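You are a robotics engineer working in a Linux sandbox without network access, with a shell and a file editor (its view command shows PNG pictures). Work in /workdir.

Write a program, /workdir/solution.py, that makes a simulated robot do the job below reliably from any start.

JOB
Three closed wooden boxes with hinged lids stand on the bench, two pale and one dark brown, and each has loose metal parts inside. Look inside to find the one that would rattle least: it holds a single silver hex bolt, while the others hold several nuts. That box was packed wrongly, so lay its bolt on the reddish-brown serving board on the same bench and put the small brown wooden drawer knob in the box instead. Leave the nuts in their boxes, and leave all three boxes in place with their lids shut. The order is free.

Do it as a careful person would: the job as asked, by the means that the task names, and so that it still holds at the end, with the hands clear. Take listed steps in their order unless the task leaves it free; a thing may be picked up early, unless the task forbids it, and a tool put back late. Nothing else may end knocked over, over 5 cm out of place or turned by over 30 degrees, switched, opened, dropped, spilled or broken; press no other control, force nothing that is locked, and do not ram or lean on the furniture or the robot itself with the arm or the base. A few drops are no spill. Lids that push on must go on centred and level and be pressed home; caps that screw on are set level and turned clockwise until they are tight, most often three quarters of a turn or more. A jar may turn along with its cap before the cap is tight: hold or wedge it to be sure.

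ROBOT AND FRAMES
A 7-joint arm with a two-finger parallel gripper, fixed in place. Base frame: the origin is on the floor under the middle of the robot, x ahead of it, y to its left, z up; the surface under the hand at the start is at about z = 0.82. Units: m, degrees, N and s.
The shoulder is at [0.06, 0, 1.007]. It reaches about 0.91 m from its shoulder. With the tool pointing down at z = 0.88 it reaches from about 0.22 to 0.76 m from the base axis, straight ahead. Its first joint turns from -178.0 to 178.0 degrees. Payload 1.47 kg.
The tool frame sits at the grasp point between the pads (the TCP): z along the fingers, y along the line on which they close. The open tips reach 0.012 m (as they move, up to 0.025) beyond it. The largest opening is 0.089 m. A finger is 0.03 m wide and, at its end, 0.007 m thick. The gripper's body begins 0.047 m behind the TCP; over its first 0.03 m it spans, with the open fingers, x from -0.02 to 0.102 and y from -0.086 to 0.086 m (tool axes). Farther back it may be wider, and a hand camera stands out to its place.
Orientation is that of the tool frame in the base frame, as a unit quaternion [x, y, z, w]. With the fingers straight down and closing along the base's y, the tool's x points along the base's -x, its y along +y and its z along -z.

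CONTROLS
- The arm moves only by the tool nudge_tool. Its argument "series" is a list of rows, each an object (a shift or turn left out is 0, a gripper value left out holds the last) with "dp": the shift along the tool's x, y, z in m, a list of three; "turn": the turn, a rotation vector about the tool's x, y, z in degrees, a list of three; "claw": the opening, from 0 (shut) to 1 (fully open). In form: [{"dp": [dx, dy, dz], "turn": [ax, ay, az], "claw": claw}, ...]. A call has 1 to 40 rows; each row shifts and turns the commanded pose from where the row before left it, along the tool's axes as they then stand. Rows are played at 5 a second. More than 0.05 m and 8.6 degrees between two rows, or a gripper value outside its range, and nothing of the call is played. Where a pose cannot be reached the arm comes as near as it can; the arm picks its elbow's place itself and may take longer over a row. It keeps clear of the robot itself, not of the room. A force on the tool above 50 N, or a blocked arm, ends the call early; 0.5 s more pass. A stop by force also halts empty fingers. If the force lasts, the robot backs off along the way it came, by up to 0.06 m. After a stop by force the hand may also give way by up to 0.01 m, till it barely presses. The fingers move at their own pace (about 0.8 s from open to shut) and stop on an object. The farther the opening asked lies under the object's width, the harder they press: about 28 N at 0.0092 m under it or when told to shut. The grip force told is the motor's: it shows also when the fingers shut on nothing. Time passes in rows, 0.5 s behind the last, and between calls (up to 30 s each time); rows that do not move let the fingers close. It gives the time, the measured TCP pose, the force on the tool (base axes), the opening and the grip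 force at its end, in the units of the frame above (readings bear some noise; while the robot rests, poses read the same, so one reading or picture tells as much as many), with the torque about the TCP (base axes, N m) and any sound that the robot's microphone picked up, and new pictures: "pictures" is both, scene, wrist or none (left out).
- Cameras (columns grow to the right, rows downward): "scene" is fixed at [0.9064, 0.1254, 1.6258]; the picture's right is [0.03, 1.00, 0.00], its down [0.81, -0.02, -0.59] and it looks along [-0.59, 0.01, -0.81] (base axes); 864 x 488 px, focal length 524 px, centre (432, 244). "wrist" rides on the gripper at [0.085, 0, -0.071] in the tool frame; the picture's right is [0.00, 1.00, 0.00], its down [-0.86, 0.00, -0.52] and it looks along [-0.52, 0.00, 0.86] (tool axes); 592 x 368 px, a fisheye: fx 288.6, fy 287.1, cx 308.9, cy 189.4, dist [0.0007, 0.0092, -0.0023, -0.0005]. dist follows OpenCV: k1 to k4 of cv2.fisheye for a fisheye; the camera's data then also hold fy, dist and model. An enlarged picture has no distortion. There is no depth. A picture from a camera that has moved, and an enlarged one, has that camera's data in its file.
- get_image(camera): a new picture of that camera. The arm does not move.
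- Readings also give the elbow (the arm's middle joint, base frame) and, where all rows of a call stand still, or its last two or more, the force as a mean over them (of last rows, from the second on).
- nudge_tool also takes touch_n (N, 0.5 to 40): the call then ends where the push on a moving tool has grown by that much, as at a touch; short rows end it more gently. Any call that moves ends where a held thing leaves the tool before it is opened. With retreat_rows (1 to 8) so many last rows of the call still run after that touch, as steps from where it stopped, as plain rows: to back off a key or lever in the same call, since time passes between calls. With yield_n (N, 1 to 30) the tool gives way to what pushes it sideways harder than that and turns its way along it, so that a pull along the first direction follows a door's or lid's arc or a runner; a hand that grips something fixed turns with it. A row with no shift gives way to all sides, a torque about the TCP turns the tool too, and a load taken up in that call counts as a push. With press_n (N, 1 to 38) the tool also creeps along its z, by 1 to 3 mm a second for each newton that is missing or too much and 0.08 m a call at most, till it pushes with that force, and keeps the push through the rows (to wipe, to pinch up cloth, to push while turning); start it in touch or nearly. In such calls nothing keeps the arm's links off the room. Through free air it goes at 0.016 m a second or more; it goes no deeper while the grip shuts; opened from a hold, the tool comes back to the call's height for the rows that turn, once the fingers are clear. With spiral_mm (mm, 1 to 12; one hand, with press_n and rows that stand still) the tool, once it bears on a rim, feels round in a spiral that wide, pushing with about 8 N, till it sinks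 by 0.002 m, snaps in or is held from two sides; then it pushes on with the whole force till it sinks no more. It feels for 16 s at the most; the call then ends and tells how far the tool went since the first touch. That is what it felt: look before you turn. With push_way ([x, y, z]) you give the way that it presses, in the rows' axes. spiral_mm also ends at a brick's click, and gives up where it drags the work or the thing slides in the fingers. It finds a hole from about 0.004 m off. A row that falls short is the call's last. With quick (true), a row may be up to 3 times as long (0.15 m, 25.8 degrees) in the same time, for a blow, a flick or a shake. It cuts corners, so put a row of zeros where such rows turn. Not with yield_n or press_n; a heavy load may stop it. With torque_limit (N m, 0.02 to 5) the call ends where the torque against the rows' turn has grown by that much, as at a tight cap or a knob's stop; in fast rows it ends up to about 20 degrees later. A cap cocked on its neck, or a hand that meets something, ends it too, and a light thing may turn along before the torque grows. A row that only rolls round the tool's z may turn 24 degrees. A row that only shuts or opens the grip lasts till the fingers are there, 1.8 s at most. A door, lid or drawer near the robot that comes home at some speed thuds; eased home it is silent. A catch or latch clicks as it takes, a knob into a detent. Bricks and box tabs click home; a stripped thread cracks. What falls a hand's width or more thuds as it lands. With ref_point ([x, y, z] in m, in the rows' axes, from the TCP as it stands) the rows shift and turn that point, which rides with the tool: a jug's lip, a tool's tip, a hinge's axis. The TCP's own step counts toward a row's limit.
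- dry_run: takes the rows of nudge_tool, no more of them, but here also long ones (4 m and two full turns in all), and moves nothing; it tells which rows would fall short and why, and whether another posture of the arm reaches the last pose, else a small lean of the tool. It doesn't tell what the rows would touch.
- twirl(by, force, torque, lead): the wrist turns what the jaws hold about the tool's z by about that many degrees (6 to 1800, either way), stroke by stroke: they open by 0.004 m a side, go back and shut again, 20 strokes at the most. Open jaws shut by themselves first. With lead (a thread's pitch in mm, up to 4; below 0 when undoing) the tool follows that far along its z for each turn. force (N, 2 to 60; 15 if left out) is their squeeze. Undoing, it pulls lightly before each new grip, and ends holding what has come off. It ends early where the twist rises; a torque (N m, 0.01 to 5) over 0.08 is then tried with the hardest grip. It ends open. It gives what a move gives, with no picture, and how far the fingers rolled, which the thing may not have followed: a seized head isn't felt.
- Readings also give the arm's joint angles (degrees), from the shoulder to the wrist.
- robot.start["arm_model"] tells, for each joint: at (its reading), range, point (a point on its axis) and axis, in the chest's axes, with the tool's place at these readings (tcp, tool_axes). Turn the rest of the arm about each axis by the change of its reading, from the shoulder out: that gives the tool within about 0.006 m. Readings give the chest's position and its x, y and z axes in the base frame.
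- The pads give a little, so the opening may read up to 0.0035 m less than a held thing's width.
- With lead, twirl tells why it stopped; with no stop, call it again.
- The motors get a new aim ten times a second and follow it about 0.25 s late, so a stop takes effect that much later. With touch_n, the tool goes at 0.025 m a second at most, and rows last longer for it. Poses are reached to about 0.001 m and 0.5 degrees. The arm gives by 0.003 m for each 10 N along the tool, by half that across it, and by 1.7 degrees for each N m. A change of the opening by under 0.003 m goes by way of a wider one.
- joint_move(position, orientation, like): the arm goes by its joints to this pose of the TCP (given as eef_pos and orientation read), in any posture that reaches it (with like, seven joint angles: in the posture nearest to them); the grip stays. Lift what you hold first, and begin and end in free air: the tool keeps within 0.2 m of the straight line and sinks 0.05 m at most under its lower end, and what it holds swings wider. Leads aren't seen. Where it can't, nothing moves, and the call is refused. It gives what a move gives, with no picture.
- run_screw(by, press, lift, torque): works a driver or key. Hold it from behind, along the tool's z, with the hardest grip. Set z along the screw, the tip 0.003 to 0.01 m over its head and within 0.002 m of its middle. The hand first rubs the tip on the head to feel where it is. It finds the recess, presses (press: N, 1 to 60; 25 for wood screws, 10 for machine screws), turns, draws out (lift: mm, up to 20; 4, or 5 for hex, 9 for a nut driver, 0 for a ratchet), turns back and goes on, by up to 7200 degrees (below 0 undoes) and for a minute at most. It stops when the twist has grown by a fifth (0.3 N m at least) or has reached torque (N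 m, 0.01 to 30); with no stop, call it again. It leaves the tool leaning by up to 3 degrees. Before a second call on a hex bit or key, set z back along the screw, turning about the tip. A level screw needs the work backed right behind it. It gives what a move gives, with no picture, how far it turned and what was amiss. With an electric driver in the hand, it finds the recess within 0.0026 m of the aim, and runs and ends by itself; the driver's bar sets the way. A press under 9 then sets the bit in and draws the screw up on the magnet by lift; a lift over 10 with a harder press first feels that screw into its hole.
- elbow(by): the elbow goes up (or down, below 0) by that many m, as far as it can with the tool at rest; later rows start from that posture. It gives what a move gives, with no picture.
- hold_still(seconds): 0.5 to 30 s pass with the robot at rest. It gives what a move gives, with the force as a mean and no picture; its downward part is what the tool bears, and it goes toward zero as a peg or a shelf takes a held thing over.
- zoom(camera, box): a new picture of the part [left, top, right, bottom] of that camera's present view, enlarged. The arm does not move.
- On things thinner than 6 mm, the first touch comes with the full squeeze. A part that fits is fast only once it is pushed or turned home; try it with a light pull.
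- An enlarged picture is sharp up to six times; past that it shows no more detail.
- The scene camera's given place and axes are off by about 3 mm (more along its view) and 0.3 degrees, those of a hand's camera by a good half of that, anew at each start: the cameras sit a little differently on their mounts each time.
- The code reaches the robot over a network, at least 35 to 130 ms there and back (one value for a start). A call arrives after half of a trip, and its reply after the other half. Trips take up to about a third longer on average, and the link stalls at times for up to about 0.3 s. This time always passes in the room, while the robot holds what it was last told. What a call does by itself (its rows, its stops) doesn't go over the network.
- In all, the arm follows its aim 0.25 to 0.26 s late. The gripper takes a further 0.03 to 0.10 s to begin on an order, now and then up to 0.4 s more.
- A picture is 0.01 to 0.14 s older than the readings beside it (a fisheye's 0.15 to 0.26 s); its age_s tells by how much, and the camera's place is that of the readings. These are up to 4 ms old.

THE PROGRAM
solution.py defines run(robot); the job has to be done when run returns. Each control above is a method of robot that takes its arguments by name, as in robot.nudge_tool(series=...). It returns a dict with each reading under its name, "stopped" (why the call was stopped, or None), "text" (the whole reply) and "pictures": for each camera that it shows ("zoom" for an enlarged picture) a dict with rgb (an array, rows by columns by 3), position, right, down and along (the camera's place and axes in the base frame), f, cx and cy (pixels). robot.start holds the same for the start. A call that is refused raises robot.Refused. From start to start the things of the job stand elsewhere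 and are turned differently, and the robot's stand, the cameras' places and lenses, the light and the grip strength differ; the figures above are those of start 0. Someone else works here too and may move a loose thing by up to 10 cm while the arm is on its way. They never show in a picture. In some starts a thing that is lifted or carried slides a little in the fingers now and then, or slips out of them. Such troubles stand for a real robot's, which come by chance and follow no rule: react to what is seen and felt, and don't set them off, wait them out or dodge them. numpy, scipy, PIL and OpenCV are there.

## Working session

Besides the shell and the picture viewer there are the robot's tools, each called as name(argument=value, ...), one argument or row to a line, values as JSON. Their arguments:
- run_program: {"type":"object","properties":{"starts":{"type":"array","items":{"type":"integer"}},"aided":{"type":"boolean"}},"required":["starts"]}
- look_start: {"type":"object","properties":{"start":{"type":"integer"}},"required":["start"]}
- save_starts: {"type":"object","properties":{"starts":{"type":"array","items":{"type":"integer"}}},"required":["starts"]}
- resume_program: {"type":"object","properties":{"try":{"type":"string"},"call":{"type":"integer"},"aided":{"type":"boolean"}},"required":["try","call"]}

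Start 0 reads:
t: 0.0
eef_pos: [0.3891, 0.1048, 1.1308]
orientation: [0.0, 1.0, 0.0, 0.0]
ft_force: [1.5, -0.1, -0.1]
moment: [0.01, -0.02, 0.0]
width: 0.089
grasp_force: 0.1
joint angles: [70.4, -32.8, -35.9, 112.6, -18.5, 94.7, -142.5]
elbow: [0.0465, -0.1266, 1.275]
chest position: [-0.0, 0.0001, 1.007]
chest axes: [[1.0, -0.0002, 0.0], [0.0002, 1.0, 0.0], [0.0, 0.0, 1.0]]
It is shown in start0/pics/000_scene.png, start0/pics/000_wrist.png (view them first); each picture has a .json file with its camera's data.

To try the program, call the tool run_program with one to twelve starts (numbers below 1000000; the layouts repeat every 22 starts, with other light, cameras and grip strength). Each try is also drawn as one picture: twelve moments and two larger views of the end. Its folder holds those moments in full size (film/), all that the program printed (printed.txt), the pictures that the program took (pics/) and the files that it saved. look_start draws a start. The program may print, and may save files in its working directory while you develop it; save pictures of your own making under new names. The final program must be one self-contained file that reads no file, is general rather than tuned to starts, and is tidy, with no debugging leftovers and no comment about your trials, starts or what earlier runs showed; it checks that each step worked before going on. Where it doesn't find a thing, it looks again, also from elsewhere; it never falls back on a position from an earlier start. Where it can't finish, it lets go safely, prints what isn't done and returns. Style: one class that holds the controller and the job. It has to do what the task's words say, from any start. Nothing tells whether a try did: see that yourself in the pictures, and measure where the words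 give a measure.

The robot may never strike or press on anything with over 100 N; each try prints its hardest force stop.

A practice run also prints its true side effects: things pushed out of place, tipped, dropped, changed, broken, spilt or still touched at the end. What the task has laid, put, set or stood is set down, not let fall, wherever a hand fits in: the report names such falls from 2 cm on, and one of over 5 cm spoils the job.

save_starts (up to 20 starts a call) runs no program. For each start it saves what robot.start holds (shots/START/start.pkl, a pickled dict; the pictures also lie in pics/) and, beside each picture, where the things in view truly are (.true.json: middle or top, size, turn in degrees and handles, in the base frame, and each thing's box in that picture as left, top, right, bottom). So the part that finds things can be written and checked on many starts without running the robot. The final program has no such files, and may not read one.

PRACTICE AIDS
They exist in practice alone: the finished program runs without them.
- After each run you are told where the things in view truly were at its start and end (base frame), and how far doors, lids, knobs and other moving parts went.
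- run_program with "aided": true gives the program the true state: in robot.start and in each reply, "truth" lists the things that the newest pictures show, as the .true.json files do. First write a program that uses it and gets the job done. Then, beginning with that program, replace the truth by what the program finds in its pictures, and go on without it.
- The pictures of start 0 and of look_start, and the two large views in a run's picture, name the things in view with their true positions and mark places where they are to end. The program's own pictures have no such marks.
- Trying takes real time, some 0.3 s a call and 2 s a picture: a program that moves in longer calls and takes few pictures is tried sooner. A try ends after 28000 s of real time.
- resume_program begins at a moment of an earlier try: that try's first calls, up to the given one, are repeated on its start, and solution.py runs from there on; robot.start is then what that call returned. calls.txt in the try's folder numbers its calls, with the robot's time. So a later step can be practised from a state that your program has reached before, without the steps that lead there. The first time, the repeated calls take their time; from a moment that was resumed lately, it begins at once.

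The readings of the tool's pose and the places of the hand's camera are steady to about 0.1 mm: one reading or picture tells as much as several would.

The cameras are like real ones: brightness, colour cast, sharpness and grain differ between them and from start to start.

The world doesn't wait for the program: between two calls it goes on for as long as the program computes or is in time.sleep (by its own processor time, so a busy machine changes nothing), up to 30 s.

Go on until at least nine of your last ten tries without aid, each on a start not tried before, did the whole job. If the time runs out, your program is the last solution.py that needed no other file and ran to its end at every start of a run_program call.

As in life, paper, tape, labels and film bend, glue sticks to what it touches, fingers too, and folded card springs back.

```bash
cd /workdir; ls -laR . | head -50; cat start0/pics/*.json; nproc; free -g; python3 -c "import sys, numpy, scipy, cv2, PIL; print(sys.version, numpy.__version__, scipy.__version__, cv2.__version__, PIL.__version__)"
```

```text
.:
total 16
drwxr-xr-x  4 agent agent 4096 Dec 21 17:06 .
drwxr-xr-x 22 root  root  4096 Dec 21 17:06 ..
drwxr-xr-x  2 agent agent 4096 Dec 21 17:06 pics
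drwxr-xr-x  3 agent agent 4096 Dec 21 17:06 start0

./pics:
total 8
drwxr-xr-x 2 agent agent 4096 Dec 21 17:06 .
drwxr-xr-x 4 agent agent 4096 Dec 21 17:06 ..

./start0:
total 12
drwxr-xr-x 3 agent agent 4096 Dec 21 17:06 .
drwxr-xr-x 4 agent agent 4096 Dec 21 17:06 ..
drwxr-xr-x 2 agent agent 4096 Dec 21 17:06 pics

./start0/pics:
total 868
drwxr-xr-x 2 agent agent   4096 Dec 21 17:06 .
drwxr-xr-x 3 agent agent   4096 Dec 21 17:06 ..
-rw-r--r-- 1 agent agent    197 Jan  1  1970 000_scene.json
-rw-r--r-- 1 agent agent 571439 Jan  1  1970 000_scene.png
-rw-r--r-- 1 agent agent    273 Jan  1  1970 000_wrist.json
-rw-r--r-- 1 agent agent 298509 Jan  1  1970 000_wrist.png
{"position": [0.9064, 0.1254, 1.6258], "right": [0.0252, 0.9997, 0.0], "down": [0.8072, -0.0203, -0.5899], "along": [-0.5897, 0.0149, -0.8075], "f": 524.0, "cx": 432.0, "cy": 244.0, "age_s": 0.045}{"position": [0.3039, 0.1048, 1.2011], "right": [0.001, 1.0, -0.0006], "down": [0.8558, -0.0005, 0.5172], "along": [0.5172, -0.0011, -0.8558], "f": 288.6, "cx": 308.9, "cy": 189.4, "fy": 287.1, "dist": [0.0007, 0.0092, -0.0023, -0.0005], "model": "fisheye", "age_s": 0.204}2
               total        used        free      shared  buff/cache   available
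Mem:               3           0           3           0           0           3
Swap:              0           0           0
3.13.15 (main, Aug  5 2026, 12:25:43) [GCC 15.3.0] 2.3.5 1.16.1 4.12.0 12.3.0
```

View /workdir/start0/pics/000_scene.png

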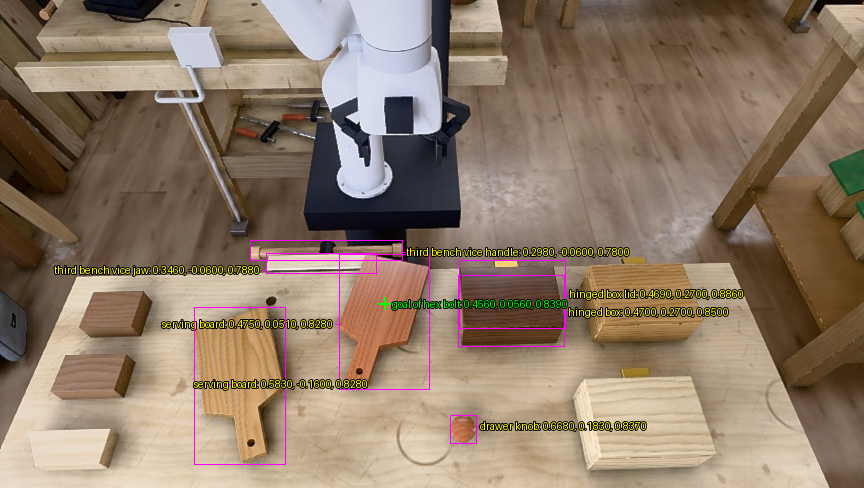

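View /workdir/start0/pics/000_wrist.png

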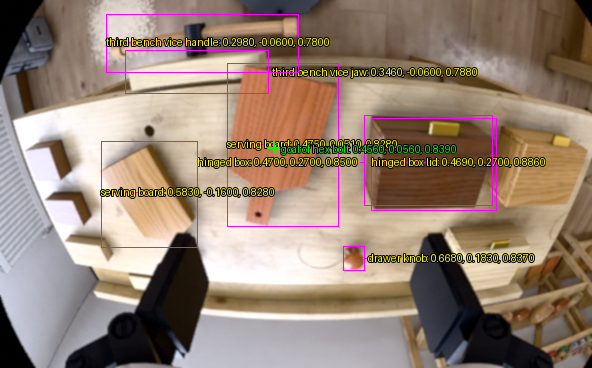

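save_starts(
  starts=[0,1,2,3,4,5,6,7,8,9,10,11,12,13,14,15,16,17,18,19],
)

```text
shots/0: start.pkl, pics/000_scene.true.json, pics/000_wrist.true.json
shots/1: start.pkl, pics/000_scene.true.json, pics/000_wrist.true.json
shots/2: start.pkl, pics/000_scene.true.json, pics/000_wrist.true.json
shots/3: start.pkl, pics/000_scene.true.json, pics/000_wrist.true.json
shots/4: start.pkl, pics/000_scene.true.json, pics/000_wrist.true.json
shots/5: start.pkl, pics/000_scene.true.json, pics/000_wrist.true.json
shots/6: start.pkl, pics/000_scene.true.json, pics/000_wrist.true.json
shots/7: start.pkl, pics/000_scene.true.json, pics/000_wrist.true.json
shots/8: start.pkl, pics/000_scene.true.json, pics/000_wrist.true.json
shots/9: start.pkl, pics/000_scene.true.json, pics/000_wrist.true.json
shots/10: start.pkl, pics/000_scene.true.json, pics/000_wrist.true.json
shots/11: start.pkl, pics/000_scene.true.json, pics/000_wrist.true.json
shots/12: start.pkl, pics/000_scene.true.json, pics/000_wrist.true.json
shots/13: start.pkl, pics/000_scene.true.json, pics/000_wrist.true.json
shots/14: start.pkl, pics/000_scene.true.json, pics/000_wrist.true.json
shots/15: start.pkl, pics/000_scene.true.json, pics/000_wrist.true.json
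shots/16: start.pkl, pics/000_scene.true.json, pics/000_wrist.true.json
shots/17: start.pkl, pics/000_scene.true.json, pics/000_wrist.true.json
shots/18: start.pkl, pics/000_scene.true.json, pics/000_wrist.true.json
shots/19: start.pkl, pics/000_scene.true.json, pics/000_wrist.true.json
```

save_starts(
  starts=[20,21,22,23,24,25,26,27,28,29,30,31,32,33,34,35,36,37,38,39],
)

```text
shots/20: start.pkl, pics/000_scene.true.json, pics/000_wrist.true.json
shots/21: start.pkl, pics/000_scene.true.json, pics/000_wrist.true.json
shots/22: start.pkl, pics/000_scene.true.json, pics/000_wrist.true.json
shots/23: start.pkl, pics/000_scene.true.json, pics/000_wrist.true.json
shots/24: start.pkl, pics/000_scene.true.json, pics/000_wrist.true.json
shots/25: start.pkl, pics/000_scene.true.json, pics/000_wrist.true.json
shots/26: start.pkl, pics/000_scene.true.json, pics/000_wrist.true.json
shots/27: start.pkl, pics/000_scene.true.json, pics/000_wrist.true.json
shots/28: start.pkl, pics/000_scene.true.json, pics/000_wrist.true.json
shots/29: start.pkl, pics/000_scene.true.json, pics/000_wrist.true.json
shots/30: start.pkl, pics/000_scene.true.json, pics/000_wrist.true.json
shots/31: start.pkl, pics/000_scene.true.json, pics/000_wrist.true.json
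shots/32: start.pkl, pics/000_scene.true.json, pics/000_wrist.true.json
shots/33: start.pkl, pics/000_scene.true.json, pics/000_wrist.true.json
shots/34: start.pkl, pics/000_scene.true.json, pics/000_wrist.true.json
shots/35: start.pkl, pics/000_scene.true.json, pics/000_wrist.true.json
shots/36: start.pkl, pics/000_scene.true.json, pics/000_wrist.true.json
shots/37: start.pkl, pics/000_scene.true.json, pics/000_wrist.true.json
shots/38: start.pkl, pics/000_scene.true.json, pics/000_wrist.true.json
shots/39: start.pkl, pics/000_scene.true.json, pics/000_wrist.true.json
```

```bash
cd /workdir; ls -R shots/0; cat shots/0/pics/000_scene.true.json; echo; cat shots/0/pics/000_wrist.true.json; python3 -c "
import pickle
d=pickle.load(open('shots/0/start.pkl','rb'))
for k,v in d.items():
    if k=='pictures':
        for c,p in v.items(): print(c,{a:(b if a!='rgb' else b.shape) for a,b in p.items()})
    else: print(k,repr(v))
"
```

```text
shots/0:
pics
start.pkl

shots/0/pics:
000_scene.json
000_scene.png
000_scene.true.json
000_wrist.json
000_wrist.png
000_wrist.true.json
{"time_s": 0.0, "things": [{"name": "hinged box lid", "centre": [0.469, 0.27, 0.886], "handles": [[0.406, 0.27, 0.886]], "moves": "turns", "axis": [0.0, 1.0, 0.0], "pivot": [0.526, 0.27, 0.88], "now": -0.0, "shut_open": [0.0, 100.0], "box": [459, 260, 565, 328]}, {"name": "serving board", "centre": [0.475, 0.051, 0.828], "size": [0.12, 0.24, 0.016], "yaw": -105.0, "tilt": 0, "foot_top_z": [0.82, 0.836], "box": [339, 254, 429, 389]}, {"name": "drawer knob", "centre": [0.668, 0.183, 0.837], "size": [0.038, 0.036, 0.034], "yaw": -103.0, "tilt": 0, "foot_top_z": [0.82, 0.854], "box": [450, 415, 476, 443]}, {"name": "hinged box", "centre": [0.47, 0.27, 0.85], "size": [0.16, 0.11, 0.06], "yaw": -90.0, "tilt":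 0, "foot_top_z": [0.82, 0.88], "box": [458, 275, 564, 346]}, {"name": "third bench vice jaw", "centre": [0.346, -0.06, 0.788], "moves": "slides", "axis": [-1.0, 0.0, 0.0], "now": 0.006, "shut_open": [0.0, 0.06], "box": [266, 253, 376, 273]}, {"name": "third bench vice handle", "centre": [0.298, -0.06, 0.78], "handles": [[0.296, 0.031, 0.78]], "moves": "turns", "axis": [-1.0, 0.0, 0.0], "pivot": [0.364, -0.06, 0.78], "now": 540.0, "shut_open": [0.0, 5400.0], "box": [250, 240, 402, 260]}, {"name": "serving board", "centre": [0.583, -0.16, 0.828], "size": [0.12, 0.24, 0.016], "yaw": -71.0, "tilt": 0, "foot_top_z": [0.82, 0.836], "box": [194, 307, 285, 464]}]}
{"time_s": 0.0, "things": [{"name": "hinged box lid", "centre": [0.469, 0.27, 0.886], "handles": [[0.406, 0.27, 0.886]], "moves": "turns", "axis": [0.0, 1.0, 0.0], "pivot": [0.526, 0.27, 0.88], "now": -0.0, "shut_open": [0.0, 100.0], "box": [371, 118, 496, 210]}, {"name": "serving board", "centre": [0.475, 0.051, 0.828], "size": [0.12, 0.24, 0.016], "yaw": -105.0, "tilt": 0, "foot_top_z": [0.82, 0.836], "box": [227, 63, 338, 226]}, {"name": "drawer knob", "centre": [0.668, 0.183, 0.837], "size": [0.038, 0.036, 0.034], "yaw": -103.0, "tilt": 0, "foot_top_z": [0.82, 0.854], "box": [343, 246, 364, 270]}, {"name": "hinged box", "centre": [0.47, 0.27, 0.85], "size": [0.16, 0.11, 0.06], "yaw": -90.0, "tilt": 0, "foot_top_z": [0.82, 0.88], "box": [364, 115, 492, 205]}, {"name": "third bench vice jaw", "centre": [0.346, -0.06, 0.788], "moves": "slides", "axis": [-1.0, 0.0, 0.0], "now": 0.006, "shut_open": [0.0, 0.06], "box": [125, 50, 268, 93]}, {"name": "third bench vice handle", "centre": [0.298, -0.06, 0.78], "handles": [[0.296, 0.031, 0.78]], "moves": "turns", "axis": [-1.0, 0.0, 0.0], "pivot": [0.364, -0.06, 0.78], "now":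 540.0, "shut_open": [0.0, 5400.0], "box": [106, 14, 298, 72]}, {"name": "serving board", "centre": [0.583, -0.16, 0.828], "size": [0.12, 0.24, 0.016], "yaw": -71.0, "tilt": 0, "foot_top_z": [0.82, 0.836], "box": [101, 141, 197, 247]}]}stopped None
text 't: 0.0\neef_pos: [0.3891, 0.1048, 1.1308]\norientation: [0.0, 1.0, 0.0, 0.0]\nft_force: [1.5, -0.1, -0.1]\nmoment: [0.01, -0.02, 0.0]\nwidth: 0.089\ngrasp_force: 0.1\njoint angles: [70.4, -32.8, -35.9, 112.6, -18.5, 94.7, -142.5]\nelbow: [0.0465, -0.1266, 1.275]\nchest position: [-0.0, 0.0001, 1.007]\nchest axes: [[1.0, -0.0002, 0.0], [0.0002, 1.0, 0.0], [0.0, 0.0, 1.0]]'
t 0.0
eef_pos [0.3891, 0.1048, 1.1308]
orientation [0.0, 1.0, 0.0, 0.0]
ft_force [1.5, -0.1, -0.1]
moment [0.01, -0.02, 0.0]
width 0.089
grasp_force 0.1
joint angles [70.4, -32.8, -35.9, 112.6, -18.5, 94.7, -142.5]
elbow [0.0465, -0.1266, 1.275]
chest position [-0.0, 0.0001, 1.007]
chest axes [[1.0, -0.0002, 0.0], [0.0002, 1.0, 0.0], [0.0, 0.0, 1.0]]
scene {'position': array([0.9064, 0.1254, 1.6258]), 'right': array([0.0252, 0.9997, 0.    ]), 'down': array([ 0.8072, -0.0203, -0.5899]), 'along': array([-0.5897,  0.0149, -0.8075]), 'f': 524.0, 'cx': 432.0, 'cy': 244.0, 'age_s': 0.045, 'rgb': (488, 864, 3)}
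wrist {'position': array([0.3039, 0.1048, 1.2011]), 'right': array([ 1.e-03,  1.e+00, -6.e-04]), 'down': array([ 8.558e-01, -5.000e-04,  5.172e-01]), 'along': array([ 0.5172, -0.0011, -0.8558]), 'f': 288.6, 'cx': 308.9, 'cy': 189.4, 'fy': 287.1, 'dist': array([ 0.0007,  0.0092, -0.0023, -0.0005]), 'model': 'fisheye', 'age_s': 0.204, 'rgb': (368, 592, 3)}
arm_model {'at': [70.41, -32.76, -35.89, 112.58, -18.54, 94.72, -142.47], 'range': [[-175.0, 175.0], [-116.0, 118.0], [-175.0, 175.0], [-3.0, 181.0], [-175.0, 175.0], [-95.0, 178.0], [-175.0, 175.0]], 'point': [[0.06, 0.0, 0.0], [0.06, 0.0, 0.0], [0.0068, -0.1494, 0.2464], [0.0478, -0.126, 0.2694], [0.3288, 0.0587, 0.3707], [0.3288, 0.0587, 0.3707], [0.3891, 0.105, 0.2736]], 'axis': [[0.0, 0.0, 1.0], [-0.9421, 0.3353, 0.0], [-0.1814, -0.5097, 0.841], [-0.598, 0.7361, 0.3172], [0.7905, 0.607, 0.0818], [-0.609, 0.7931, 0.0004], [-0.0006, 0.0, -1.0]], 'slides': [False, False, False, False, False, False, False], 'tcp': [0.389, 0.105, 0.1238], 'tool_axes': [[-1.0, 0.0002, 0.0006], [0.0002, 1.0, 0.0], [-0.0006, 0.0, -1.0]]}
```

```bash
cd /workdir; mkdir -p dev view; cat > dev/mont.py <<'E'
import pickle, numpy as np, cv2, sys
from PIL import Image
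def mont(ims, cols, name):
    h=max(i.shape[0] for i in ims); w=max(i.shape[1] for i in ims)
    rows=(len(ims)+cols-1)//cols
    o=np.zeros((rows*h,cols*w,3),np.uint8)
    for k,i in enumerate(ims):
        o[k//cols*h:k//cols*h+i.shape[0],k%cols*w:k%cols*w+i.shape[1]]=i
    Image.fromarray(o).save(name)
if __name__=='__main__':
    for g in range(4):
        ims=[]
        for s in range(g*6,g*6+6):
            d=pickle.load(open(f'shots/{s}/start.pkl','rb'))
            im=d['pictures']['scene']['rgb'].copy()
            cv2.putText(im,str(s),(10,30),0,1,(255,255,0),2)
            ims.append(im)
        mont(ims,2,f'view/scenes{g}.png')
E
python3 dev/mont.py
```

```text
(no output)
```

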